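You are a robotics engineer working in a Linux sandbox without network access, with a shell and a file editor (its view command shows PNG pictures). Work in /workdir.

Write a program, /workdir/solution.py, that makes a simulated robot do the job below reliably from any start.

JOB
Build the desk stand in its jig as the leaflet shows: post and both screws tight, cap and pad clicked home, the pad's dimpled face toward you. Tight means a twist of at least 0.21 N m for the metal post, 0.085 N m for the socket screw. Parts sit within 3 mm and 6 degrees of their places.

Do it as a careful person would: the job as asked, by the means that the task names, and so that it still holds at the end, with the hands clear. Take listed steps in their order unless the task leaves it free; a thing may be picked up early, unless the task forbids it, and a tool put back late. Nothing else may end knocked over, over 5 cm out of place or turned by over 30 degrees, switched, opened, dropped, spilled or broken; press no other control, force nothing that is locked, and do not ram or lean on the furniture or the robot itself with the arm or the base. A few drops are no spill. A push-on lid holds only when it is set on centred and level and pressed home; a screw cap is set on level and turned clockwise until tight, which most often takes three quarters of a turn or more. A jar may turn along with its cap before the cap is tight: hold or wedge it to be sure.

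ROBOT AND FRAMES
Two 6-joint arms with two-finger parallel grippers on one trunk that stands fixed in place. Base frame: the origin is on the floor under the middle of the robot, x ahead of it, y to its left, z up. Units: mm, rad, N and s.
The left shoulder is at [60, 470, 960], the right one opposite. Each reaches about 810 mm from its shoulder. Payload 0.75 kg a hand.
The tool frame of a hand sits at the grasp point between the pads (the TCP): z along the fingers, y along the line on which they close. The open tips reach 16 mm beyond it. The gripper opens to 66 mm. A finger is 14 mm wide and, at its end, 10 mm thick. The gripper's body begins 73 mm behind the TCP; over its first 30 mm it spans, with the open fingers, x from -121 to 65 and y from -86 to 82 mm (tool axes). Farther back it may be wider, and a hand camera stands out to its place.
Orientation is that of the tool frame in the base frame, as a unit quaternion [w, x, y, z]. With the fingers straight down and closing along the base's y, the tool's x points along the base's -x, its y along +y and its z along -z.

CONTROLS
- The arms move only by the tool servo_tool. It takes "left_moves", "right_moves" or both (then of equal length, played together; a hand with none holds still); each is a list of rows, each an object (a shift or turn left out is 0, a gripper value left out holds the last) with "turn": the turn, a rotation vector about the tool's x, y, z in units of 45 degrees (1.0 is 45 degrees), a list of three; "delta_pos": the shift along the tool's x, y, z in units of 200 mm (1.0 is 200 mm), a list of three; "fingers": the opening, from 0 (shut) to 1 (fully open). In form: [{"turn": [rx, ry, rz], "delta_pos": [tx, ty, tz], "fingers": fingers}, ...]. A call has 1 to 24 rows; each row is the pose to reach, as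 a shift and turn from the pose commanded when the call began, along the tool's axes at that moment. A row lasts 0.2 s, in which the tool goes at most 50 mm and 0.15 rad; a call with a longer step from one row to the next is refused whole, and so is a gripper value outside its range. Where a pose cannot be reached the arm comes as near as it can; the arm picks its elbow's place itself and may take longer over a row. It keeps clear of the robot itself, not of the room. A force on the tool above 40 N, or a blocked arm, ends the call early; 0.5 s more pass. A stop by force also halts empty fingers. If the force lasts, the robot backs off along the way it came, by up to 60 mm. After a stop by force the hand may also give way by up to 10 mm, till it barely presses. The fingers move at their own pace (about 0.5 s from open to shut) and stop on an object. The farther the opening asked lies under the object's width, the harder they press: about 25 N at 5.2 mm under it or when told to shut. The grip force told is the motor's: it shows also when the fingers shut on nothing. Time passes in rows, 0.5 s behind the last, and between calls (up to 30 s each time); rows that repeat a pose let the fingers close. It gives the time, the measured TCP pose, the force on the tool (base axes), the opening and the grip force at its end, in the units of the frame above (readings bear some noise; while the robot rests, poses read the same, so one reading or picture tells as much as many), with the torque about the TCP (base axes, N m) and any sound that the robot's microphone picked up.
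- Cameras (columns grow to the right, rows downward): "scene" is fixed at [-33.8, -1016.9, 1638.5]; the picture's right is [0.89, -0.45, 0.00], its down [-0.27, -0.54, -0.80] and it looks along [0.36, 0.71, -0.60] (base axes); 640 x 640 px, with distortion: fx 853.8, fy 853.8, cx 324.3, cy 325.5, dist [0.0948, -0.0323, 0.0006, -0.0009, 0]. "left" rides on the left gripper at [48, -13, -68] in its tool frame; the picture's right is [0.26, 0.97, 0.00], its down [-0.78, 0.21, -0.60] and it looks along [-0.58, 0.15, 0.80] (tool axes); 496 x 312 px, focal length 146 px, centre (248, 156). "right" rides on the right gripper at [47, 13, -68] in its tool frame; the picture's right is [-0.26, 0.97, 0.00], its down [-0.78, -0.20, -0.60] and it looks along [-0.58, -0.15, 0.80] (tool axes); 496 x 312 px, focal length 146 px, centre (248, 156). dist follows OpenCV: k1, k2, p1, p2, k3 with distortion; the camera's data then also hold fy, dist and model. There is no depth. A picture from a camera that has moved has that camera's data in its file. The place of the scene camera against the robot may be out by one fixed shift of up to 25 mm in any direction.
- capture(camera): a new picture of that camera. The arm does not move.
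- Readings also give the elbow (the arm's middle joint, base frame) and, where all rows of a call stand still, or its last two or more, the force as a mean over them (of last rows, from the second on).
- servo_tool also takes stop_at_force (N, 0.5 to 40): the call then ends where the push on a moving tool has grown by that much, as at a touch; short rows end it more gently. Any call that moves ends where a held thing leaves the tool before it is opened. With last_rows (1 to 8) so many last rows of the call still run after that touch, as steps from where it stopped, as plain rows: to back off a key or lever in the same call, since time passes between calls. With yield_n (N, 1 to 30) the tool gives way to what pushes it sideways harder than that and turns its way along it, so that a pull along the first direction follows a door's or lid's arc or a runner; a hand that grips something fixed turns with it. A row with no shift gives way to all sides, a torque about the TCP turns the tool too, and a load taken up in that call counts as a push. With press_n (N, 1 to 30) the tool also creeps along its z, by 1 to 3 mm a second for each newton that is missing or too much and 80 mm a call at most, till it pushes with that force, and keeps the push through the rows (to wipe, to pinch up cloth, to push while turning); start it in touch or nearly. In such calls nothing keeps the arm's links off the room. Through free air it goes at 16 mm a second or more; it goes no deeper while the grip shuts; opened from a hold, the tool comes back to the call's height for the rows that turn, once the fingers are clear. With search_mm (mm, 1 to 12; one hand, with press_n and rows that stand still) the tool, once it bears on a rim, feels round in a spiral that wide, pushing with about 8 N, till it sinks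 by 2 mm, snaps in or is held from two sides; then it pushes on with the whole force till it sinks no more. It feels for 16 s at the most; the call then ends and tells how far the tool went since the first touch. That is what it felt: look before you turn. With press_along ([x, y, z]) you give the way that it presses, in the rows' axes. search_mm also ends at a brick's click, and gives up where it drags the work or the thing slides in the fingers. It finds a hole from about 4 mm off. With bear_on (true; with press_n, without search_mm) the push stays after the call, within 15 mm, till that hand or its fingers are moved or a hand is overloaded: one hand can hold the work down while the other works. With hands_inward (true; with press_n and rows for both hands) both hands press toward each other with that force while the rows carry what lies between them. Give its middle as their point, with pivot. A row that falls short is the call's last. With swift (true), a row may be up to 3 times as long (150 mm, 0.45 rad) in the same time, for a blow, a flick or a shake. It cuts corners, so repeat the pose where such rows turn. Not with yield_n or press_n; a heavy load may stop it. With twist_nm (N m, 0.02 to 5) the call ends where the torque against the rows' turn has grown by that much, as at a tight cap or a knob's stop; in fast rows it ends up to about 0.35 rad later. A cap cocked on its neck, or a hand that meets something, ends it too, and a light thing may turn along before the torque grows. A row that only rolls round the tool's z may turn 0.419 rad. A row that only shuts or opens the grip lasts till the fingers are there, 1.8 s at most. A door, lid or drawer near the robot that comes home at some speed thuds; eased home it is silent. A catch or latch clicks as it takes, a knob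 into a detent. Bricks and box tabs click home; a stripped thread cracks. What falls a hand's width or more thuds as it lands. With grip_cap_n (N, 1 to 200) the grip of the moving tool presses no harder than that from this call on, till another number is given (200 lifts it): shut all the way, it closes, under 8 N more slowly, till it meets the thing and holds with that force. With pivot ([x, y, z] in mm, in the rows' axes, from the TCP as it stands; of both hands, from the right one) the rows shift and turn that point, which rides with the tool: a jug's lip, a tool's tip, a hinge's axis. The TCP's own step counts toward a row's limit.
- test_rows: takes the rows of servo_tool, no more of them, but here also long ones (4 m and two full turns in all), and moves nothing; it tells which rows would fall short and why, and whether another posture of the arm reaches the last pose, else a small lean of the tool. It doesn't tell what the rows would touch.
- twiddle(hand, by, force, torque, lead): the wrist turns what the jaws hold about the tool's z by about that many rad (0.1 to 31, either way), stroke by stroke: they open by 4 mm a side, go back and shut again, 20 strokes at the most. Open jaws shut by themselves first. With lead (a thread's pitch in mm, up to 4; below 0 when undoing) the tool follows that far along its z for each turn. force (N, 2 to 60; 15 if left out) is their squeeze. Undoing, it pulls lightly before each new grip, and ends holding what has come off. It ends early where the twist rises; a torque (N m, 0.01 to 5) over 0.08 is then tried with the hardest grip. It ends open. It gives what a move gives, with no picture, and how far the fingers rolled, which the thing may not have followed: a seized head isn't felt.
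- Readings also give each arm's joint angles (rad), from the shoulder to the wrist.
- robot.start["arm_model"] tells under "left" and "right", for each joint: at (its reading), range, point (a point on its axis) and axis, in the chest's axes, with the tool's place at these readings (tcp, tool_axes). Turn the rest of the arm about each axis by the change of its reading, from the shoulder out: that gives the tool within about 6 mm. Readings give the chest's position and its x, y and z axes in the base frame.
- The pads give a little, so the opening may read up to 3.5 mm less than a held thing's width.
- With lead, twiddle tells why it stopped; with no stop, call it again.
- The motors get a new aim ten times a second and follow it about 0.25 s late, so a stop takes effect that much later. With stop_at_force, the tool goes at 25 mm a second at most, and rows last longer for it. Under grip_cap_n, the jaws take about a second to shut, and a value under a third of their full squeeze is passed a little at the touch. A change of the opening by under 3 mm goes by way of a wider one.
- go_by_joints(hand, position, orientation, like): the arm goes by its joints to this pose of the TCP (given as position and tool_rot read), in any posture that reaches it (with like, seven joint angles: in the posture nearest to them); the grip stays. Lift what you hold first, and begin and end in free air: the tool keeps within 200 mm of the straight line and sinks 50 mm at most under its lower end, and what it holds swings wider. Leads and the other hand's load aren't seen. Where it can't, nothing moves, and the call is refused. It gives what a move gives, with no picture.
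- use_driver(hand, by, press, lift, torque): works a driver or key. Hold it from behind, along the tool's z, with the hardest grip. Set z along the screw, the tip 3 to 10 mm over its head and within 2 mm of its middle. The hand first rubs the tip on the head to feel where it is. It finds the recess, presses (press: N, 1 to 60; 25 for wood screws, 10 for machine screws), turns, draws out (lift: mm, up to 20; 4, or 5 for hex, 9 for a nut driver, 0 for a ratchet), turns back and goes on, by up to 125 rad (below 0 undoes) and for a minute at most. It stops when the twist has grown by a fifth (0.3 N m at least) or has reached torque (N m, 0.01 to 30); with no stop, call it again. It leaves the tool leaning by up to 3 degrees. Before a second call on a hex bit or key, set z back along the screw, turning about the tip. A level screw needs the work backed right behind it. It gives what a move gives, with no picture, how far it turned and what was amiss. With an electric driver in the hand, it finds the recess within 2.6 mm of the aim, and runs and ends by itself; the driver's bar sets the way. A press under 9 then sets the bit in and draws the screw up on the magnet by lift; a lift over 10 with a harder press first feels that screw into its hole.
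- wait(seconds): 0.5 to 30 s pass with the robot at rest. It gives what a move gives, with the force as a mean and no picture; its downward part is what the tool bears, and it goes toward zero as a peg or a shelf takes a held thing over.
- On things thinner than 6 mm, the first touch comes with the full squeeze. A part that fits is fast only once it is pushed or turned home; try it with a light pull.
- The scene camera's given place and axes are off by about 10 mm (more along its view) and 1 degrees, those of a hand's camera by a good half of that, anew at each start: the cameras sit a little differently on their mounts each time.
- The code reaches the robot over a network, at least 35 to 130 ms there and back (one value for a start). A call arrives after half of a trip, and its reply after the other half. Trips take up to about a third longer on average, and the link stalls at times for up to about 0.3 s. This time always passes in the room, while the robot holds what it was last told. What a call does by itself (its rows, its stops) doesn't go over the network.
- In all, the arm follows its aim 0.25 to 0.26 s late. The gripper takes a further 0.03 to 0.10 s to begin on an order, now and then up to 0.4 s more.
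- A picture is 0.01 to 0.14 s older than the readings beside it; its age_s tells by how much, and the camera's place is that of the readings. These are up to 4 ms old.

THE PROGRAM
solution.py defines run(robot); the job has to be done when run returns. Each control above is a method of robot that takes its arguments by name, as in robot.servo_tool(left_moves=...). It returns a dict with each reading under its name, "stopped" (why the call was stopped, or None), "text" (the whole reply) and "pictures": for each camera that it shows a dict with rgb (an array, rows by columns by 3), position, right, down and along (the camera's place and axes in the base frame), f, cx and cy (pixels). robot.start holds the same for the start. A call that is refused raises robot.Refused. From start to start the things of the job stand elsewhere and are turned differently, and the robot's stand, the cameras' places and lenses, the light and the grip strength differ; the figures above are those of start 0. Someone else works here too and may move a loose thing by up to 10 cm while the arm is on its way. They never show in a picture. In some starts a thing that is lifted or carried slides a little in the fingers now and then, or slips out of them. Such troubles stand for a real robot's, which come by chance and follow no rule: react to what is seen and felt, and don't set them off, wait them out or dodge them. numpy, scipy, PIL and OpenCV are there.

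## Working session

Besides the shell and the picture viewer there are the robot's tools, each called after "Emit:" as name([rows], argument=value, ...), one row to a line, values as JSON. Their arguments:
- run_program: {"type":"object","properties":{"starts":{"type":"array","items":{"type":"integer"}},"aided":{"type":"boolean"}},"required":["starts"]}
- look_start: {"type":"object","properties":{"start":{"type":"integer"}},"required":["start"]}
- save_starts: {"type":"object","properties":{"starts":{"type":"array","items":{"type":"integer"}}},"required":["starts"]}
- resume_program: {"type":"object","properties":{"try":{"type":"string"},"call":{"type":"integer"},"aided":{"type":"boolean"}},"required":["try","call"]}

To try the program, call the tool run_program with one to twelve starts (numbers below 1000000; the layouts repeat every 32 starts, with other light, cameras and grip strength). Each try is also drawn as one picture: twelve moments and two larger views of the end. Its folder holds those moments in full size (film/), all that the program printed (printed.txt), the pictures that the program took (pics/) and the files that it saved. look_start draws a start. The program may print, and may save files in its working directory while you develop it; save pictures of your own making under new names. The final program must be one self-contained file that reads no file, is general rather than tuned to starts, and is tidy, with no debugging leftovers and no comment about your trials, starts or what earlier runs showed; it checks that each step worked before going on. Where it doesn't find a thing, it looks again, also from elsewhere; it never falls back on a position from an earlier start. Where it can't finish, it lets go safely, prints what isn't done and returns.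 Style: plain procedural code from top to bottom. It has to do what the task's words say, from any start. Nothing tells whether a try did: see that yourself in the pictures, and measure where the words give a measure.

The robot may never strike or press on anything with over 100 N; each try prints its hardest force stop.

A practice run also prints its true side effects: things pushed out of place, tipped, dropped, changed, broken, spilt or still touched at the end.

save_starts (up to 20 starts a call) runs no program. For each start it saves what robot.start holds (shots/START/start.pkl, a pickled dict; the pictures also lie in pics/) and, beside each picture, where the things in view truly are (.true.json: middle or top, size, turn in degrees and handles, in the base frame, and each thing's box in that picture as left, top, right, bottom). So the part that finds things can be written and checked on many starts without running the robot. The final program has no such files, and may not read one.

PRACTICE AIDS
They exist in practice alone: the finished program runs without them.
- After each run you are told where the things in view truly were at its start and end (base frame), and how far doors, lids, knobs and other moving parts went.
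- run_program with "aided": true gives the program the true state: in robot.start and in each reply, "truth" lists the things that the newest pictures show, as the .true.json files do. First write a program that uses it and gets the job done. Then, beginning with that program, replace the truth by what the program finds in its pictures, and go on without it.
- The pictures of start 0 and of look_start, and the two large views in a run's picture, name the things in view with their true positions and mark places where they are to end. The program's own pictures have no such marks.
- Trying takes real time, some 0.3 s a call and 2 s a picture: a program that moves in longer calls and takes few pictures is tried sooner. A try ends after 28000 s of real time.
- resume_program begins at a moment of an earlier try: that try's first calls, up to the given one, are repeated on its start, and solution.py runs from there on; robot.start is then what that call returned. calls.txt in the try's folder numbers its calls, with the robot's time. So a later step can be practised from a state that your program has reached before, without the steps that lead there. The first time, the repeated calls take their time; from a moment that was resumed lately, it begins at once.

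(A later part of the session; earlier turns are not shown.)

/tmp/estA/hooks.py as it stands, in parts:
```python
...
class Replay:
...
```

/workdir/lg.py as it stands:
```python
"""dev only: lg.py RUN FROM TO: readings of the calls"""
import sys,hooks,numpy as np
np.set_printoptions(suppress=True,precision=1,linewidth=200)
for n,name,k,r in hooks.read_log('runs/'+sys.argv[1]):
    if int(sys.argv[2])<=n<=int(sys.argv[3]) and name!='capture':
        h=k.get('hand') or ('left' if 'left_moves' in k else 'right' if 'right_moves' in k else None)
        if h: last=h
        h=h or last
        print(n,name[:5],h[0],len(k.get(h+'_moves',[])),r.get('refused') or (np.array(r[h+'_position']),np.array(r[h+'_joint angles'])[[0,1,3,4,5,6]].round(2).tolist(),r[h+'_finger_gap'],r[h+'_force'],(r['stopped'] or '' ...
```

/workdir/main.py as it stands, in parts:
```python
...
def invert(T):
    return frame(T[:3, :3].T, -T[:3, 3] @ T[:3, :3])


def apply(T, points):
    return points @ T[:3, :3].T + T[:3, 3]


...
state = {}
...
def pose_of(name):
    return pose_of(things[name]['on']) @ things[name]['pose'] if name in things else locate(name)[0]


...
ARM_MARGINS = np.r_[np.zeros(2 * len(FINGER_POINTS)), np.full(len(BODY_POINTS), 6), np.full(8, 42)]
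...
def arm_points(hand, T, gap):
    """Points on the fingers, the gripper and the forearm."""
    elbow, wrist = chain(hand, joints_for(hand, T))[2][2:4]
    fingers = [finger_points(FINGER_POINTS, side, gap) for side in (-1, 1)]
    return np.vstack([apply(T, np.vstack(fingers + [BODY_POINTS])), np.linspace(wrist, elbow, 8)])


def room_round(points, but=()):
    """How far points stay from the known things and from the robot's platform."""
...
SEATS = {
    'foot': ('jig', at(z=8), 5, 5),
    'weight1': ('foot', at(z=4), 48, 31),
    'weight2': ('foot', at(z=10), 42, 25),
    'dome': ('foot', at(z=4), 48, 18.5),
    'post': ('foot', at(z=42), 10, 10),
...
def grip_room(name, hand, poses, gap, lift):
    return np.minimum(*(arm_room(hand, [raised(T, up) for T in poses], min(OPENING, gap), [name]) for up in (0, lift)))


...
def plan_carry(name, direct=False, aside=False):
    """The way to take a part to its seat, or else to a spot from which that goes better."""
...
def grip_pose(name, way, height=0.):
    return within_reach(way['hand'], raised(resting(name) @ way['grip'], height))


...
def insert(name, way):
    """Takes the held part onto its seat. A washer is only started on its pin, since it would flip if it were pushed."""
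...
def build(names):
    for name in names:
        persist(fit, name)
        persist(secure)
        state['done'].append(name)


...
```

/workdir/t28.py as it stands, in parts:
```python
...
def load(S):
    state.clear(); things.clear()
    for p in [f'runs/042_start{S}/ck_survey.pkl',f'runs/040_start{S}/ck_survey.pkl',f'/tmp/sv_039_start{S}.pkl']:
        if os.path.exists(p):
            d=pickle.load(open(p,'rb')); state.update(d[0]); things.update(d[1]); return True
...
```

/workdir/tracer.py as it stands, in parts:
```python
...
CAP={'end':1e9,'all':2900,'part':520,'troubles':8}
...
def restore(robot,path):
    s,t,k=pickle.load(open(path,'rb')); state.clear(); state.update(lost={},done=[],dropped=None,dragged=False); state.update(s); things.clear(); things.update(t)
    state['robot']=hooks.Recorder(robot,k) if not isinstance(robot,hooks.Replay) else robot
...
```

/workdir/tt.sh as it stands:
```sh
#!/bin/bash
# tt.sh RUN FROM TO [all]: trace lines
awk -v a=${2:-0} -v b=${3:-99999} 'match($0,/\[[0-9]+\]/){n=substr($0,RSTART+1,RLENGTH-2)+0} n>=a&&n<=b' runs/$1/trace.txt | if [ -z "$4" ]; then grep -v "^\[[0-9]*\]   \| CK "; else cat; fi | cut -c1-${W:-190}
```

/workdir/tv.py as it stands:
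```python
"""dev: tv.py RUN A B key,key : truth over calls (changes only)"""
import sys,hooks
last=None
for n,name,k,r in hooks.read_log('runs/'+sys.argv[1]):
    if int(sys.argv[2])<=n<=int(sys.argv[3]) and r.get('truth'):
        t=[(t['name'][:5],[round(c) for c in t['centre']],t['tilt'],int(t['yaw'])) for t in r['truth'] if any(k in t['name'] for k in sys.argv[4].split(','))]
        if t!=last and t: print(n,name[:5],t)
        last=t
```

View /workdir/v/a.png

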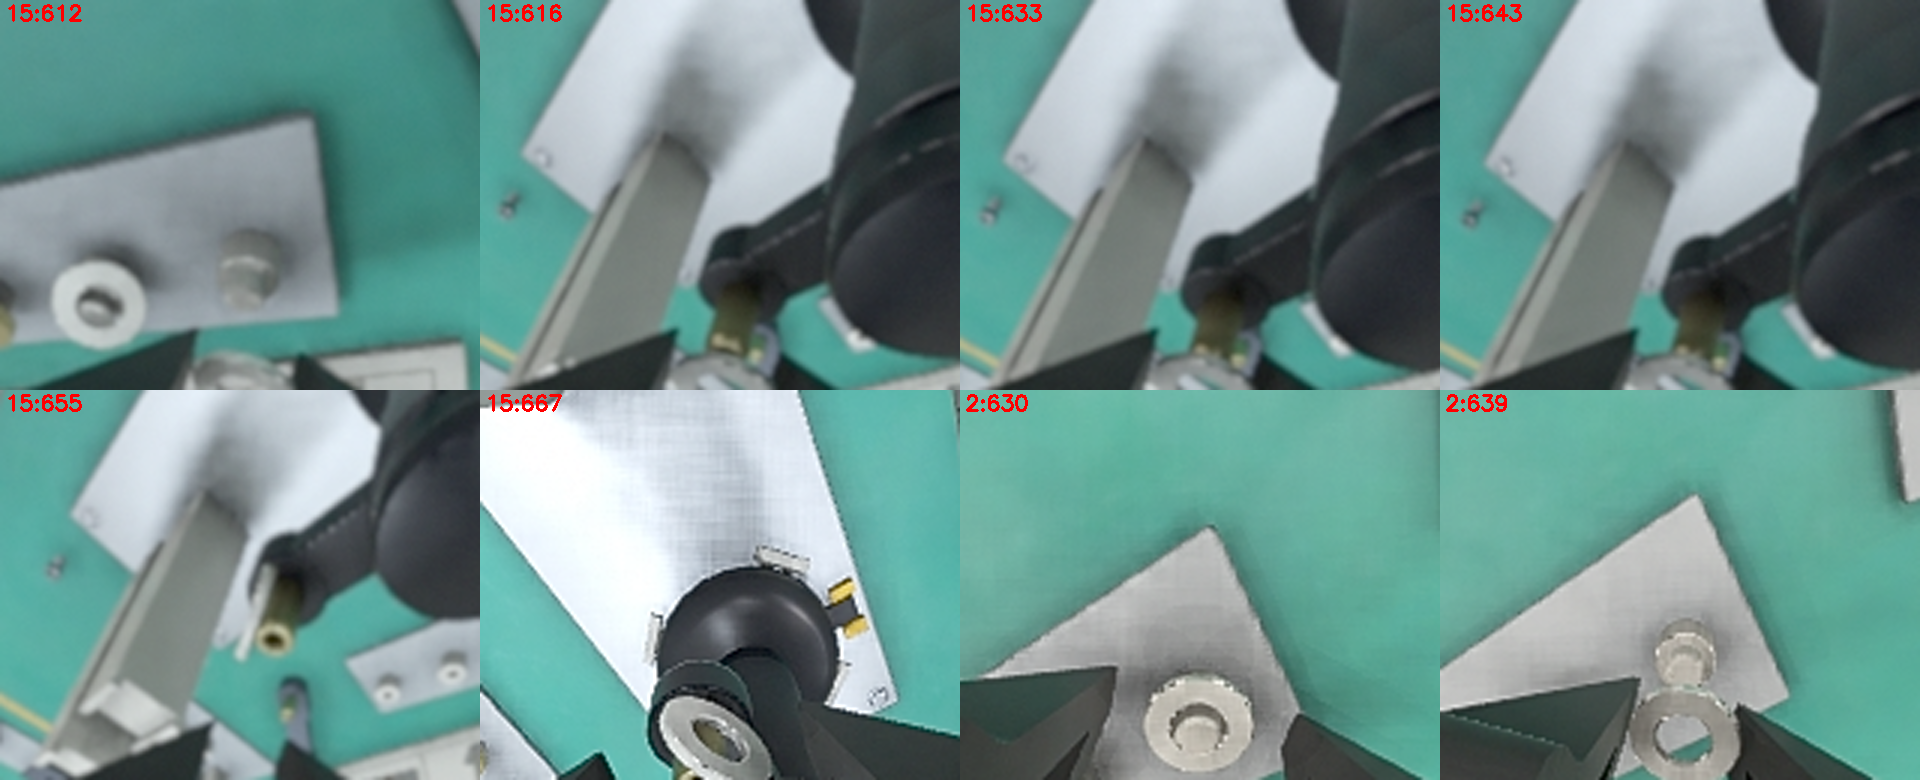

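```bash
cd /workdir; python lg.py 044_start2 662 683 | cut -c1-150;  python lg.py 044_start2 705 714 | cut -c1-150; ./tt.sh 044_start2 661 714 all | grep settle; python tv.py 044_start15 586 610 nylon | cut -c1-150; python lg.py 044_start15 594 610 | cut -c1-150; R=044 C="(150,40,350,200)" S=3 N=3 python mp.py 15:595 15:597 2:663 2:694
```

```text
662 servo l 6 (array([471.2,  95.5, 772.7]), [0.75, 0.87, 1.18, -0.04, 0.98, 0.87], 42.7, [-5.6, 5.7, 9.1], '')
664 go_by l 0 (array([471.7,  96.9, 776.5]), [0.76, 0.86, 1.17, -0.06, 1.0, 0.88], 41.9, [0.9, -0.4, -4.4], '')
665 go_by l 0 (array([472.2,  93.5, 772.5]), [0.76, 0.87, 1.18, -0.05, 0.98, 0.87], 42.6, [0.9, -2.2, 14.7], '')
666 wait l 0 (array([472.2,  93.5, 772.5]), [0.76, 0.87, 1.18, -0.05, 0.97, 0.87], 42.6, [0.4, -1.5, 14.5], '')
667 go_by l 0 (array([471.2,  96.1, 773.4]), [0.76, 0.87, 1.18, -0.07, 0.99, 0.88], 41.8, [5.2, -4.5, -5.2], '')
668 go_by l 0 (array([472.3,  95.5, 772.6]), [0.75, 0.86, 1.19, -0.05, 0.97, 0.87], 42.7, [-1.8, -0.1, 18.9], '')
669 wait l 0 (array([472.3,  95.6, 772.7]), [0.75, 0.86, 1.19, -0.05, 0.96, 0.87], 42.9, [-3.6, 0.7, 19.3], '')
670 go_by l 0 (array([470.5,  98.8, 773.6]), [0.76, 0.86, 1.19, -0.07, 0.99, 0.89], 41.9, [-1.1, 1.4, -3.3], '')
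671 go_by l 0 (array([472.2,  95.3, 772.6]), [0.75, 0.86, 1.2, -0.06, 0.96, 0.88], 43.1, [-1.7, -0.2, 20.0], '')
672 wait l 0 (array([472.3,  95.5, 772.7]), [0.75, 0.86, 1.2, -0.05, 0.96, 0.87], 43.0, [-3.9, 2.9, 17.8], '')
673 go_by l 0 (array([470.6,  99. , 773.2]), [0.76, 0.86, 1.2, -0.08, 0.98, 0.89], 42.1, [3.0, -3.2, -3.9], '')
674 go_by l 0 (array([470.5,  96.7, 772.3]), [0.75, 0.86, 1.2, -0.05, 0.96, 0.87], 42.7, [-2.5, 1.2, 18.8], '')
675 wait l 0 (array([470.5,  96.7, 772.4]), [0.75, 0.86, 1.2, -0.05, 0.96, 0.87], 42.7, [-3.2, 0.0, 19.6], '')
676 go_by l 0 (array([470.7,  98.9, 774.8]), [0.76, 0.86, 1.2, -0.07, 0.98, 0.88], 42.1, [-1.9, 0.9, -2.4], '')
677 go_by l 0 (array([471.1,  96.8, 772.5]), [0.75, 0.86, 1.2, -0.05, 0.96, 0.87], 42.9, [-5.9, 4.7, 20.0], '')
678 wait l 0 (array([471.2,  96.8, 772.6]), [0.75, 0.86, 1.2, -0.05, 0.96, 0.87], 42.9, [-6.3, 4.9, 19.6], '')
679 servo l 2 (array([474. , 102.4, 772.4]), [0.74, 0.86, 1.2, -0.05, 0.96, 0.87], 27.2, [-8.6, 7.5, 20.8], '')
680 servo l 2 (array([474. , 102.4, 772.4]), [0.74, 0.86, 1.2, -0.05, 0.96, 0.87], 27.2, [-8.1, 6.9, 21.4], '')
681 servo l 2 (array([474. , 102.4, 772.4]), [0.74, 0.86, 1.2, -0.05, 0.96, 0.87], 27.2, [-7.6, 6.8, 21.1], '')
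682 servo l 7 (array([473.5, 101.2, 800.6]), [0.74, 0.81, 1.19, -0.04, 1.03, 0.86], 0.1, [2.8, -2.7, -3.6], '')
683 go_by l 0 (array([473.2, 100.3, 800.9]), [0.74, 0.81, 1.19, -0.03, 1.03, 0.86], 0.1, [-0.1, -1.0, -1.5], '')
705 go_by l 0 (array([469.8,  95.2, 768.1]), [0.75, 0.87, 1.2, -0.04, 0.95, 0.86], 42.5, [1.6, -2.2, 12.9], '')
706 wait l 0 (array([469.8,  95.3, 768.2]), [0.75, 0.87, 1.2, -0.04, 0.95, 0.86], 42.5, [0.5, -1.6, 14.5], '')
707 go_by l 0 (array([469.1,  98.6, 772. ]), [0.76, 0.86, 1.19, -0.07, 0.99, 0.88], 42.2, [0.4, 0.5, -4.6], '')
708 go_by l 0 (array([469.7,  94.7, 768. ]), [0.75, 0.87, 1.2, -0.04, 0.96, 0.86], 42.5, [-1.6, -0.6, 14.6], '')
709 wait l 0 (array([469.7,  94.7, 768. ]), [0.75, 0.87, 1.2, -0.04, 0.96, 0.86], 42.5, [-1.2, 0.8, 14.6], '')
710 servo l 2 (array([470.3,  99.8, 767.8]), [0.74, 0.86, 1.2, -0.04, 0.96, 0.86], 32.3, [-7.9, 7.7, 16.6], '')
711 servo l 2 (array([470.3,  99.8, 767.8]), [0.74, 0.86, 1.2, -0.04, 0.96, 0.86], 32.3, [-7.3, 6.6, 15.8], '')
712 servo l 2 (array([470.4, 100.2, 767.7]), [0.74, 0.86, 1.21, -0.04, 0.96, 0.86], 31.3, [-3.2, 4.0, 18.0], '')
713 servo l 2 (array([469.6,  96.1, 768.2]), [0.75, 0.86, 1.2, -0.04, 0.95, 0.86], 38.7, [-5.0, 3.3, 13.8], '')
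714 servo l 7 (array([469.3,  95.2, 804.8]), [0.75, 0.8, 1.19, -0.03, 1.03, 0.84], 38.2, [0.8, -0.7, -4.0], '')
[678]   settle 5 (-0.2 0.6 6.2) trim (-1.6 3.3 -5.0) stretch 534
[709]   settle 5 (-0.1 -0.3 1.3) trim (-0.7 3.9 -5.0) stretch 533
586 wait [('nylon', [591, 99, 767], 0, -96), ('nylon', [587, 56, 767], 0, -96)]
599 go_by [('nylon', [591, 99, 767], 0, -96), ('nylon', [586, 57, 770], 23, -101)]
600 wait [('nylon', [591, 99, 767], 0, -96), ('nylon', [585, 59, 770], 34, -104)]
610 servo [('nylon', [592, 99, 769], 11, -96), ('nylon', [585, 59, 770], 35, -105)]
594 servo l 6 (array([589.5, 101.5, 786.8]), [0.6, 0.94, 1.05, 0.02, 0.65, 0.0], 42.9, [0.4, 0.7, 2.6], '')
596 servo l 6 (array([588.9, 102. , 776.5]), [0.6, 0.96, 1.06, 0.02, 0.64, 0.0], 42.9, [-1.8, 2.1, 3.0], '')
598 go_by l 0 (array([589.5, 100.7, 785.3]), [0.62, 0.95, 1.04, -0.04, 0.67, 0.03], 42.9, [1.3, -1.2, -5.0], '')
599 go_by l 0 (array([589.8, 101.1, 776.1]), [0.61, 0.96, 1.05, 0.02, 0.63, 0.0], 42.9, [0.0, -0.7, 2.4], '')
600 wait l 0 (array([589.3, 101.2, 774.7]), [0.61, 0.97, 1.05, 0.02, 0.63, 0.0], 42.9, [-1.0, 0.8, 2.6], '')
601 go_by l 0 (array([590.6, 101.7, 786.2]), [0.61, 0.95, 1.04, -0.03, 0.66, 0.02], 42.9, [0.9, -0.2, -4.0], '')
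602 go_by l 0 (array([590.1, 102.3, 775.7]), [0.6, 0.96, 1.06, 0.02, 0.62, -0.0], 42.9, [1.0, -0.5, 1.8], '')
603 wait l 0 (array([589.5, 102.3, 774. ]), [0.6, 0.96, 1.06, 0.02, 0.62, -0.0], 42.9, [-4.5, 2.3, 1.8], '')
604 go_by l 0 (array([591.2, 102. , 786.8]), [0.61, 0.95, 1.03, -0.02, 0.67, 0.02], 42.9, [2.3, -1.0, -3.7], '')
605 go_by l 0 (array([590.9, 101.4, 777.5]), [0.6, 0.96, 1.05, 0.02, 0.63, -0.01], 42.9, [0.6, -0.1, 2.6], '')
606 wait l 0 (array([590.9, 101.6, 777. ]), [0.6, 0.96, 1.05, 0.02, 0.63, -0.01], 42.9, [0.7, -0.8, 2.4], '')
607 go_by l 0 (array([590.2, 101.5, 785.7]), [0.61, 0.95, 1.04, -0.04, 0.66, 0.03], 42.9, [0.9, -1.1, -4.7], '')
608 go_by l 0 (array([590.4, 101.9, 775.8]), [0.6, 0.97, 1.05, 0.02, 0.63, -0.0], 42.9, [1.6, -1.6, 1.5], '')
609 wait l 0 (array([590.3, 101.8, 775.3]), [0.6, 0.97, 1.05, 0.02, 0.63, -0.01], 42.9, [1.3, -1.1, 2.3], '')
610 servo l 2 (array([590.1, 101.7, 773.9]), [0.6, 0.97, 1.05, 0.02, 0.62, -0.01], 23.5, [-3.2, 2.3, 1.8], '')
```

View /workdir/v/a.png

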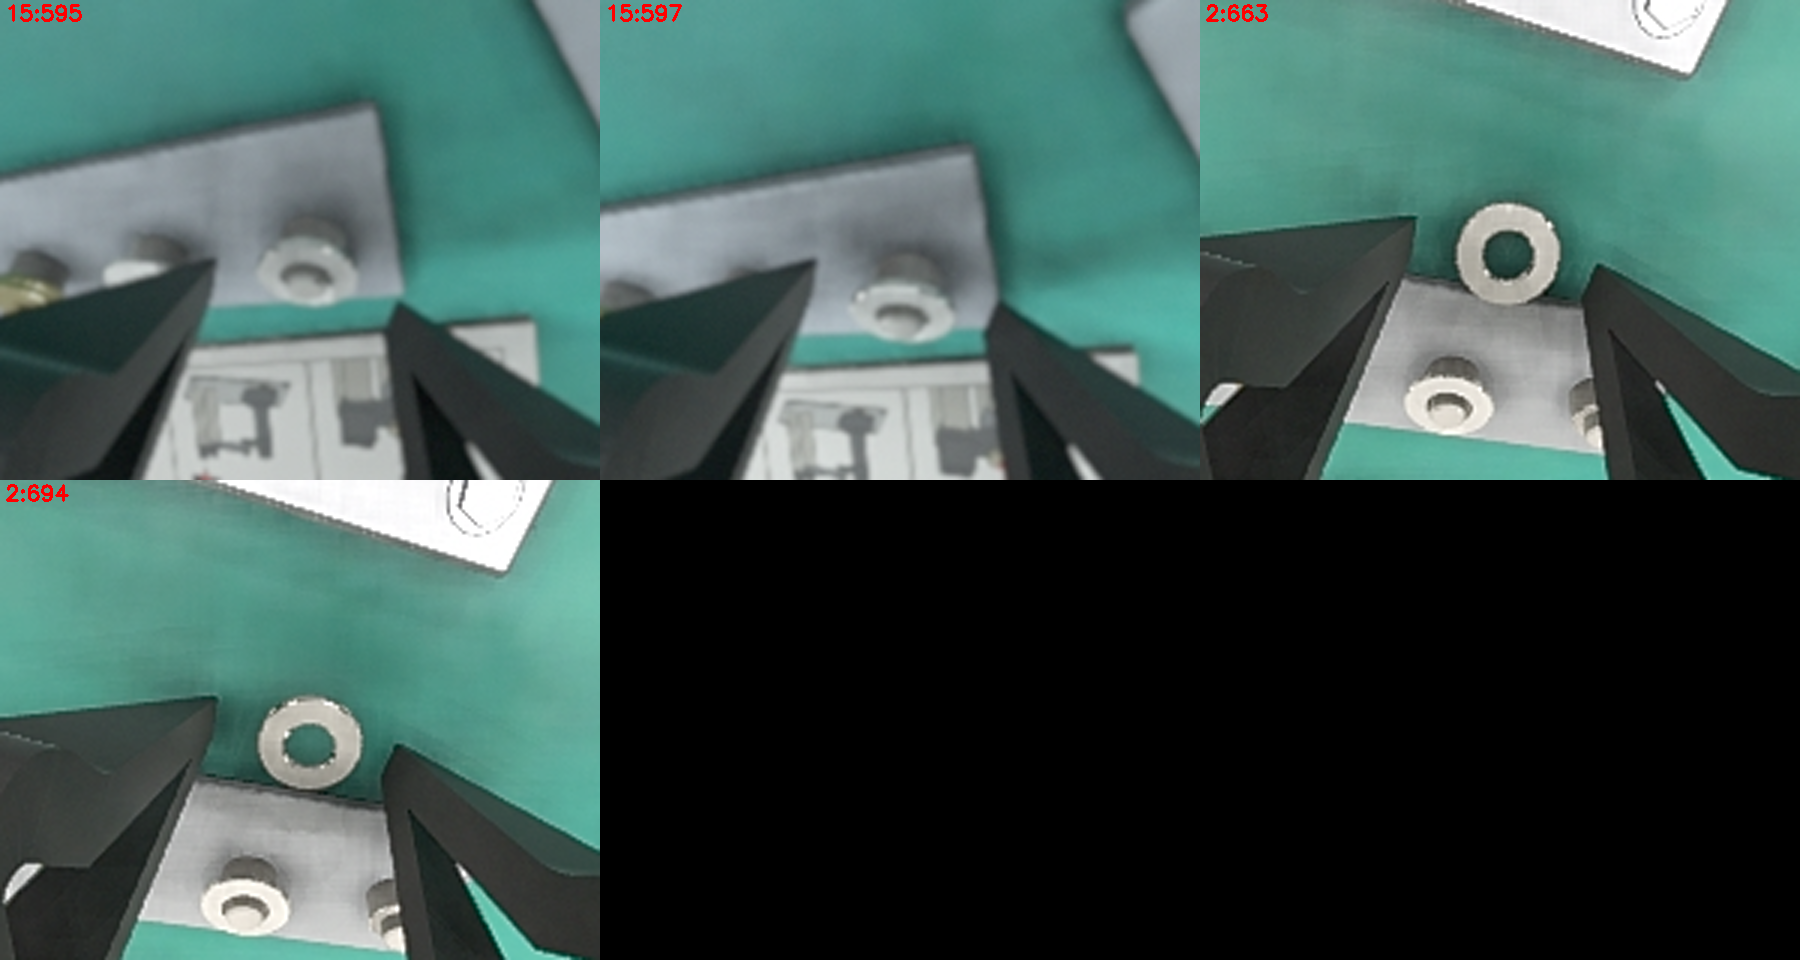

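```bash
cd /workdir; cat > rep.py <<'E'
"""dev: from rep import *; R=start(RUN,ck) ; replay helpers"""
import sys,os; os.environ['OPENBLAS_NUM_THREADS']='1'; os.environ['NOSHOT']='1'; sys.path.insert(0,'/workdir')
import importlib
if os.environ.get('CODE'): sys.modules['main']=importlib.import_module(os.environ['CODE'])
import main as M, hooks, pickle, numpy as np
from main import *
os.makedirs('/tmp/w',exist_ok=True); os.chdir('/tmp/w')
import tracer as tr, dbg
class Halt(BaseException): pass
def begin_at(RUN,ck):
    path=f'/workdir/runs/{RUN}/ck_{ck}.pkl'
    R=hooks.Replay('/workdir/runs/'+RUN,pickle.load(open(path,'rb'))[2]); tr.restore(R,path); tr.CAP['troubles']=99; return R
def until(RUN,ck,n):
    R=begin_at(RUN,ck); R.log=[l for l in R.log if l[0]<=n]
    try: M.build([x for x in SEATS if x not in state['built']])
    except hooks.Diverged as e: print('stopped at',R.n)
    return R
def rooms(hand,T,gap,but):
    pts=arm_points(hand,T,gap); out=[]
    for name in list(things):
        if name not in but:
            r=room_round(pts,[x for x in things if x!=name])-ARM_MARGINS; i=r.argmin()
            if r[i]<10: out.append((name,round(float(r[i]),1),apply(invert(T),pts[i]).round().astype(int).tolist()))
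    return out
E
cat > t35.py <<'E'
from rep import *
until('044_start15','cap',589)
way=plan_carry('nylon1'); T=grip_pose('nylon1',way)
for g in (42,37,32): print(g,rooms('left',T,g,['nylon1']),grip_room('nylon1','left',[T],g,25))
print(apply(invert(T),pose_of('nylon2')[:3,3]))
until('044_start2','cap',666)
T=pose_of('left'); print(rooms('left',T,42,['nylon1']), apply(invert(T),pose_of('nylon1')[:3,3]))
B=invert(T)@pose_of('board'); 
for x in np.arange(-125,-50,8): print(apply(B,np.array([x,-31,6.])).round(1),end='')
print()
until('044_start2','cap',706)
T=pose_of('left'); print(rooms('left',T,42,['nylon1']), apply(invert(T),pose_of('nylon1')[:3,3]))
B=invert(T)@pose_of('board'); 
for x in np.arange(-125,-50,8): print(apply(B,np.array([x,-31,6.])).round(1),end='')
E
python t35.py 2>&1 | grep -v Trouble
```

```text
stopped at 589
42 [('board', 3.4, [9, 21, 17]), ('nylon2', 3.7, [-2, -30, 16])] [3.37]
37 [('board', 3.4, [9, 18, 17]), ('nylon2', 4.8, [-5, -30, 8])] [3.38]
32 [('board', 3.4, [9, 16, 16]), ('nylon2', 6.0, [-5, -28, 8])] [3.39]
[-14.6  -37.28  22.53]
stopped at 666
[('board', -0.6, [-2, 30, 16])] [ 5.18  2.6  20.64]
[ 0.9 56.5 15.2][ 0.2 48.6 15.2][-0.6 40.6 15.3][-1.3 32.7 15.4][-2.1 24.7 15.5][-2.8 16.7 15.6][-3.6  8.8 15.7][-4.3  0.8 15.8][-5.1 -7.2 15.9][ -5.8 -15.1  16. ]
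stopped at 706
[('board', 1.7, [-2, 30, 16])] [ 3.73 -0.3  16.09]
[-2.  54.1 10.4][-2.8 46.1 10.5][-3.6 38.2 10.6][-4.3 30.2 10.8][-5.1 22.2 10.9][-5.9 14.3 11.1][-6.7  6.3 11.2][-7.4 -1.6 11.3][-8.2 -9.6 11.5][ -9.  -17.6  11.6]
```

```bash
cd /workdir; ls; wc -l src/*.py; cat src/p1_geometry.py
```

```text
__pycache__
ba.py
ba2.py
build.py
c1.pkl
c1.py
c2.py
c3.pkl
c3.py
c3w.pkl
c4.py
cal.py
calls.py
cmdtrack.py
dbg.py
dev.py
dim.py
e1.py
e2.py
e3.py
e4.py
ed.py
ex.py
f1.py
f2.pkl
f2.py
f3.py
hooks.py
hv.py
inhand.py
kin.py
lg.py
m039.py
m040.py
m042.py
m043.py
m044.py
main.py
mp.py
mv.py
o1.txt
o2.txt
ortho.py
part.sh
pics
pk.py
pl.sh
play.py
plshow.py
r1.py
rec.py
rel.py
rel2.py
rep.py
rp.py
runs
shots
show.py
smoke.py
sol_full.py
sol_short.py
sol_smoke.py
solution.py
src
src_039
src_043
src_ctx4
src_ctx5
src_ctx6
start0
summ.py
sv.py
t1.py
t10.py
t11.py
t12.py
t13.py
t14.py
t15.py
t16.py
t17.py
t18.py
t19.py
t2.py
t20.py
t21.py
t22.py
t23.py
t24.py
t25.py
t26.py
t27.py
t28.py
t29.py
t3.py
t30.py
t31.py
t32.py
t33.py
t34.py
t35.py
t4.py
t5.py
t6.py
t7.py
t8.py
t9.py
tracer.py
tt.sh
tv.py
v
vis.py
   320 src/p1_geometry.py
   173 src/p2_filter.py
   297 src/p3_sight.py
   260 src/p4_motion.py
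   348 src/p5_finding.py
   707 src/p6_handling.py
   146 src/p7_job.py
  2251 total
"""Builds the desk stand of the leaflet in its jig.

The hand cameras are matched against edge models of the parts. One Kalman filter holds the
errors of both arms and the pose of every thing, so a held part and its seat are always
known against each other. Lengths are in mm, angles in rad, poses are 4 x 4 matrices.
"""
import functools
import itertools

import cv2
import numpy as np
from scipy.spatial.transform import Rotation

# ---------------------------------------------------------------- poses

DEG = np.pi / 180
UP = np.array([0., 0., 1.])
DOWN = np.diag([-1., 1., -1.])
FREE = 1e4


def frame(R=np.eye(3), p=(0, 0, 0)):
    T = np.eye(4)
    T[:3, :3], T[:3, 3] = R, p
    return T


def rot_y(a):
    c, s = np.cos(a), np.sin(a)
    return np.array([[c, 0, s], [0, 1, 0], [-s, 0, c]])


def rot_z(a):
    c, s = np.cos(a), np.sin(a)
    return np.array([[c, -s, 0], [s, c, 0], [0, 0, 1]])


def at(x=0., y=0., z=0., yaw=0.):
    return frame(rot_z(yaw), (x, y, z))


def yaw_of(T):
    return np.arctan2(T[1, 0], T[0, 0])


def wrap(a):
    return (a + np.pi) % (2 * np.pi) - np.pi


def invert(T):
    return frame(T[:3, :3].T, -T[:3, 3] @ T[:3, :3])


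def apply(T, points):
    return points @ T[:3, :3].T + T[:3, 3]


def from_twist(d):
    return frame(Rotation.from_rotvec(d[3:]).as_matrix(), d[:3])


def to_twist(T):
    return np.r_[T[:3, 3], Rotation.from_matrix(T[:3, :3]).as_rotvec()]


def adjoint(T):
    A = np.zeros((6, 6))
    A[:3, :3] = A[3:, 3:] = T[:3, :3]
    A[:3, 3:] = np.cross(T[:3, 3], T[:3, :3].T).T
    return A


def spread(side, height, lean, turn):
    """Standard deviations of a pose: mm sideways, mm upward, degrees of lean and of turn."""
    return np.array([side, side, height, lean * DEG, lean * DEG, turn * DEG])


# ---------------------------------------------------------------- the robot

HANDS = ('left', 'right')
OTHER = {'left': 'right', 'right': 'left'}
SIDE = {'left': -1, 'right': 1}
SHOULDER = {'left': np.array([60., 470., 960.]), 'right': np.array([60., -470., 960.])}
UPPER_ARM, FOREARM, WRIST = np.array([59.55, 0., 299.95]), 300., 199.8
JOINT_LOW = np.array([-2.9, -1.7, 0.3, -2.9, 0.15, -2.9])
JOINT_HIGH = np.array([2.9, 1.17, 3.0, 2.9, 2.1, 2.9])
OPENING = 66.
MOUNT = {hand: frame(Rotation.from_matrix([[-.2560 * s, -.7750, -.5778], [.9667, -.2053 * s, -.1530 * s],
                                           [0, -.5977, .8017]]).as_matrix(), (48, 12.9 * s, -67.6))
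         for hand, s in SIDE.items()}
# A finger in tool axes, y counted outward from its gripping face: the hulls of its two halves, its clear edges.
FINGER_BLADE = np.array([[7.3, .2, 16.8], [.4, .1, 16.6], [-2.4, .7, 11.6], [9.7, 3.4, 13.9], [18.2, 21.2, -27.4],
                         [-23, 6.3, -46.4], [22, 7.4, -55], [-26, 7, -64], [22, 7, -62]])
FINGER_ROOT = np.array([[18.2, 21.2, -27.4], [20, 31, -36], [22, 41, -48], [22, 45, -60], [22, 7.4, -55], [0, 9, -62]])
FINGER_EDGES = np.array([[[7.3, .25, 16.77], [.43, .15, 16.55], [3, 1, 8]],
                         [[-2.37, .68, 11.63], [-22.96, 6.29, -46.42], [0, 2, 0]],
                         [[9.67, 3.39, 13.85], [18.15, 21.2, -27.43], [10, 4, -15]],
                         [[5.63, 3.61, -13.82], [10.53, 6.2, -39.86], [14, 5, -25]],
                         [[21.98, 7.41, -55.19], [.26, 9.52, -54.76], [10, 8, -62]],
                         [[13.7, 6.67, -45.32], [20.88, 7.58, -53.01], [22, 6, -42]]])


def chain(hand, q):
    """The tool's pose at joint angles q, each joint's axis and a point on it, and the links' directions."""
    s, shoulder = SIDE[hand], SHOULDER[hand]
    R1 = rot_z(s * q[0]) @ rot_y(q[1])
    R3 = R1 @ rot_y(q[2]) @ rot_z(s * q[3])
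    R5 = R3 @ rot_y(q[4]) @ rot_z(s * q[5])
    elbow = shoulder + R1 @ UPPER_ARM
    wrist = elbow + FOREARM * R3[:, 2]
    axes = np.array([s * UP, R1[:, 1], R1[:, 1], s * R3[:, 2], R3[:, 1], s * R5[:, 2]])
    points = np.array([shoulder, shoulder, elbow, wrist, wrist, wrist])
    links = np.array([(elbow - shoulder) / FOREARM, R3[:, 2], R5[:, 2], R5[:, 0]])
    return frame(R5, wrist + WRIST * R5[:, 2]), axes, points, links


def joints_for(hand, T):
    s, R = SIDE[hand], T[:3, :3]
    w = T[:3, 3] - WRIST * R[:, 2] - SHOULDER[hand]
    upper, crook = np.linalg.norm(UPPER_ARM), np.arctan2(UPPER_ARM[0], UPPER_ARM[2])
    bend = np.arccos(np.clip((w @ w - upper ** 2 - FOREARM ** 2) / (2 * upper * FOREARM), -1, 1))
    waist = np.arctan2(w[1], w[0])
    lean = np.arctan2(np.hypot(w[0], w[1]), w[2]) - np.arctan2(FOREARM * np.sin(bend), upper + FOREARM * np.cos(bend))
    M = (rot_z(waist) @ rot_y(lean + bend)).T @ R
    return np.array([s * waist, lean - crook, bend + crook, s * np.arctan2(M[1, 2], M[0, 2]),
                     np.arccos(np.clip(M[2, 2], -1, 1)), s * np.arctan2(M[2, 1], -M[2, 0])])


def stretch(hand, T):
    return np.linalg.norm(T[:3, 3] - WRIST * T[:3, 2] - SHOULDER[hand])


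# ---------------------------------------------------------------- the things

TABLE = 750.
DISC, BLOCK = 0, 1


def disc(x, y, z0, z1, radius, hole=0., rims=2):
    """A round solid. Both of its rims show as edges, or the upper one, or none."""
    return DISC, x, y, z0, z1, radius, hole, 0., rims


def block(x, y, z0, z1, length, width, yaw=0., rims=2):
    return BLOCK, x, y, z0, z1, length / 2, width / 2, yaw * DEG, rims


def tower(x, length, top):
    return [block(x, 0, 8, top, length, 33.6)] + [block(x, y, top, top + 5.5, length, 4.5) for y in (-14.55, 14.55)]


BOARD_POSTS = -107.5 + 43 * np.arange(6)
SHAPES = {
    'jig': [block(68, 0, 0, 8, 263, 122)] + tower(136.5, 28, 142) + tower(175.5, 20, 158.5)
    + [block(48.6 * np.cos(a * DEG), 48.6 * np.sin(a * DEG), 8, 12, 5.5, 24, a) for a in (45, 135, 225, 315)]
    + [block(x, -52.3, 8, 13, 6, 11) for x in (-9.4, 9.4)] + [block(0, -61, 8, 12, 30, 6, rims=0)]
    + [disc(x, y, 8, 12, 5.5, rims=0) for x in (-54, 190) for y in (-52, 52)],
    'tray': [block(0, 0, 0, 6, 165, 70, rims=1)] + [s for x in (-47.5, 47.5) for s in (disc(x, 0, 6, 16, 13), disc(x, 0, 16, 21, 6.5))],
    'board': [block(0, -1, 0, 6, 250, 60, rims=1)] + [disc(x, 0, 6, 16, 7.5) for x in BOARD_POSTS[:4]]
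    + [disc(x, 0, 16, 21, 5.3) for x in BOARD_POSTS[:2]] + [disc(x, 0, 6, 17, 8.2, 3.7) for x in BOARD_POSTS[4:]],
    'rack': [block(0, -35, 0, 6, 180, 125, rims=1), block(-4, -65, 6, 23, 132, 54, rims=0)]
    + [block(x, 0, 6, 48, 12, 30, rims=0) for x in (-33, 33)],
    'foot': [disc(0, 0, 0, 3.5, 45), block(0, -50, 0, 3.5, 12, 14), disc(0, 0, 3.5, 34.5, 7.8), disc(0, 0, 34.5, 52, 3.6)],
    'weight': [disc(0, 0, 0, 6, 28, 8.3)],
    'dome': [disc(0, 0, 0, 4, 45), disc(0, 0, 4, 14, 38, rims=0), disc(0, 0, 14, 24, 26, rims=0),
             disc(0, 0, 24, 33, 19.5, 7.9)],
    'post': [disc(0, 0, 0, 81, 16), disc(0, 0, 81, 111, 10.6)],
    'sleeve': [disc(0, 0, 0, 80, 20, 17.2)],
    'collar': [disc(0, 0, 0, 19, 21, 11.9), block(30, 0, 0, 12, 30, 17.4), disc(50, 0, 0, 12, 12), disc(50, 0, 12, 30.5, 5.1, 3.2)],
    'cap': [disc(0, 0, 0, 11, 19.6), disc(0, 0, 11, 15, 12, rims=0)],
    'nylon': [disc(0, 0, 0, 2, 12, 5.8)],
    'arm': [disc(0, 0, 0, 13.3, 12, 6), block(40, 0, 0, 13.3, 66, 17.5), block(80.3, 0, 0, 13.3, 17.4, 24), disc(89, 0, 0, 13.3, 12),
            disc(89, 0, 13.3, 32, 5.1, 3.2)],
    'cup': [disc(0, 0, 0, 5.4, 11, 3.2)],
    'screw': [disc(0, 0, 0, 12, 3), disc(0, 0, 12, 18, 4.8, 2.7)],
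    'holder': [disc(0, 0, 0, 13.3, 12, 6), block(15, 0, 0, 13.3, 14, 17.5), block(34, 0, 0, 3, 24, 24), block(34, 0, 3, 32, 24, 17.5)],
    'pad': [block(0, 0, 19, 123, 86, 8), block(0, 0, 0, 19, 12, 4)],
}
# For keeping clear of them, the thin washers count as thick.
OBSTACLES = dict(SHAPES, nylon=[disc(0, 0, -10, 6, 12)], cup=[disc(0, 0, -10, 6, 11)])
# The leaflet and the wall behind it, from the leaflet's lower edge; the shear that sets the leaning leaflet upright.
LEAFLET, WALL = [block(0, 100, -5, 270, 422, 200)], [block(0, 245, -5, 600, 1600, 100)]
UPRIGHT = np.array([[1, 0, 0], [0, .88, 0], [0, -.47, 1]])
PLATFORM = [block(0, 0, 0, 880, 344, 2000)]
FORKS = {'arm': np.array([136.5, 0, 141.5]), 'holder': np.array([175.5, 0, 157.5])}
FIXTURES = ('jig', 'tray', 'board', 'rack')
SCREWS, CLICKED = ('screw1', 'screw2'), ('cap', 'pad')
ROUND = ('weight', 'dome', 'post', 'sleeve', 'cap', 'nylon', 'cup', 'screw')
SMALL, STURDY = ('nylon', 'cup', 'screw'), ('foot', 'weight', 'dome', 'post', 'sleeve', 'collar', 'cap')
ASKEW = 5 * DEG
# How the parts lie that can fall over, with their middle over the origin.
LYING = {'post': frame(rot_y(90 * DEG), (-55.5, 0, 16)), 'sleeve': frame(rot_y(90 * DEG), (-40, 0, 20)),
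         'screw': frame(rot_y(78 * DEG), (-8.8, 0, 2.5))}


def kind_of(name):
    return name.rstrip('12')


def is_lying(T):
    return bool(T[2, 2] < .7)


def edge_points(solids, eye, step):
    """Points and directions along the edges that the solids show to an eye."""
    points, ways, owners = [], [], []

    def line(a, b, owner):
        a, b = np.array(a, float), np.array(b, float)
        length = np.linalg.norm(b - a)
        n = int(length / step + .5)
        if n:
            points.append(a + np.outer((np.arange(n) + .5) / n, b - a))
            ways.append(np.tile((b - a) / length, (n, 1)))
            owners.append(np.full(n, owner))

    for owner, (form, x, y, z0, z1, a, b, yaw, rims) in enumerate(solids):
        levels = (z1, z0)[:rims]
        if rims and form == DISC:
            for r in (a, b) if b else (a,):
                t = np.linspace(0, 2 * np.pi, max(12, int(2 * np.pi * r / step)), endpoint=False)
                for z in levels:
                    points.append(np.c_[x + r * np.cos(t), y + r * np.sin(t), np.full(len(t), z)])
                    ways.append(np.c_[-np.sin(t), np.cos(t), 0 * t])
                    owners.append(np.full(len(t), owner))
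            away = np.hypot(eye[0] - x, eye[1] - y)
            for s in (-1, 1) if away > 1.05 * a else ():
                t = np.arctan2(eye[1] - y, eye[0] - x) + s * np.arccos(a / away)
                foot = x + a * np.cos(t), y + a * np.sin(t)
                line((*foot, z0), (*foot, z1), owner)
        elif rims:
            corners = np.array([[a, b], [-a, b], [-a, -b], [a, -b]]) @ rot_z(yaw)[:2, :2].T + [x, y]
            for i in range(4):
                line((*corners[i], z0), (*corners[i], z1), owner)
                for z in levels:
                    line((*corners[i], z), (*corners[i - 1], z), owner)
    points, ways, owners = np.vstack(points), np.vstack(ways), np.concatenate(owners)
    tops = np.array([s[4] for s in solids])[owners]
    keep = np.ones(len(points), bool)
    for k, solid in enumerate(solids):
        keep &= (owners == k) | (tops > solid[4] + .3) | (clearance([solid], points) > .05)
    return points[keep], ways[keep]


def outline_of(solids, step=4.):
    """Points along all rims of the solids."""
    return edge_points([solid[:8] + (2,) for solid in solids], FREE * UP, step)[0]


def clearance(solids, points):
    """How far each point lies outside the solids (below zero: inside)."""
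    nearest = np.full(points.shape[:-1], FREE)
    for form, x, y, z0, z1, a, b, yaw, _ in solids:
        p = points[..., :2] - [x, y]
        if form == DISC:
            r = np.hypot(p[..., 0], p[..., 1])
            side = np.maximum(r - a, b - r) if b else r - a
        else:
            side = (abs(p @ rot_z(yaw)[:2, :2]) - [a, b]).max(-1)
        nearest = np.minimum(nearest, np.maximum(side, np.maximum(z0 - points[..., 2], points[..., 2] - z1)))
    return nearest


def hidden(solids, points, eye, grow):
    """Which points the solids, grown a little, hide from an eye."""
    out = np.zeros(len(points), bool)
    sight = eye - points + 1e-9
    for form, x, y, z0, z1, a, b, yaw, _ in solids:
        u, v = (z0 - grow - points[:, 2]) / sight[:, 2], (z1 + grow - points[:, 2]) / sight[:, 2]
        enter, leave = np.maximum(np.minimum(u, v), 0), np.minimum(np.maximum(u, v), 1)
        p, d = points[:, :2] - [x, y], sight[:, :2]
        if form == DISC:
            dd, pd = (d * d).sum(1), (p * d).sum(1)
            half = np.sqrt(np.maximum(pd * pd - dd * ((p * p).sum(1) - (a + grow) ** 2), 0))
            enter, leave = np.maximum(enter, (-pd - half) / dd), np.minimum(leave, (half - pd) / dd)
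            hit = leave > enter
            if b:
                hit &= np.maximum(np.hypot(*(p + d * enter[:, None]).T), np.hypot(*(p + d * leave[:, None]).T)) > b - grow
        else:
            R, size = rot_z(yaw)[:2, :2], np.array([a, b]) + grow
            u, v = (-size - p @ R) / (d @ R), (size - p @ R) / (d @ R)
            hit = np.minimum(leave, np.maximum(u, v).min(1)) > np.maximum(enter, np.minimum(u, v).max(1))
        out |= hit
    return out


def extent(solids):
    """The middle and the radius of a ball round the solids."""
    ends = np.array([[x + sx * reach, y + sy * reach, z] for form, x, y, z0, z1, a, b, _, _ in solids
                     for reach in [np.hypot(a, b) if form == BLOCK else a]
                     for sx, sy in ((1, 0), (-1, 0), (0, 1), (0, -1)) for z in (z0, z1)])
    middle = (ends.min(0) + ends.max(0)) / 2
    return middle, np.linalg.norm(ends - middle, axis=1).max()


BALL = {kind: extent(solids) for kind, solids in SHAPES.items()}
OUTLINE = {kind: outline_of(solids, max(4., BALL[kind][1] / 12)) for kind, solids in SHAPES.items()}


def middle_of(name, pose):
    return apply(pose, BALL[kind_of(name)][0])


def top_of(name, pose):
    return apply(pose, OUTLINE[kind_of(name)])[:, 2].max()


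def levelled(name, pose):
    """The pose nearest to a given one in which a part stands or lies level."""
    if not is_lying(pose) or kind_of(name) not in LYING:
        return at(*pose[:3, 3], yaw_of(pose))
    lie = LYING[kind_of(name)]
    level = at(yaw=np.arctan2(pose[1, 2], pose[0, 2])) @ lie
    return at(*middle_of(name, pose) - middle_of(name, level)) @ level


def lean_of(name, pose):
    return np.arccos(min(1, pose[:3, 2] @ levelled(name, pose)[:3, 2]))
```

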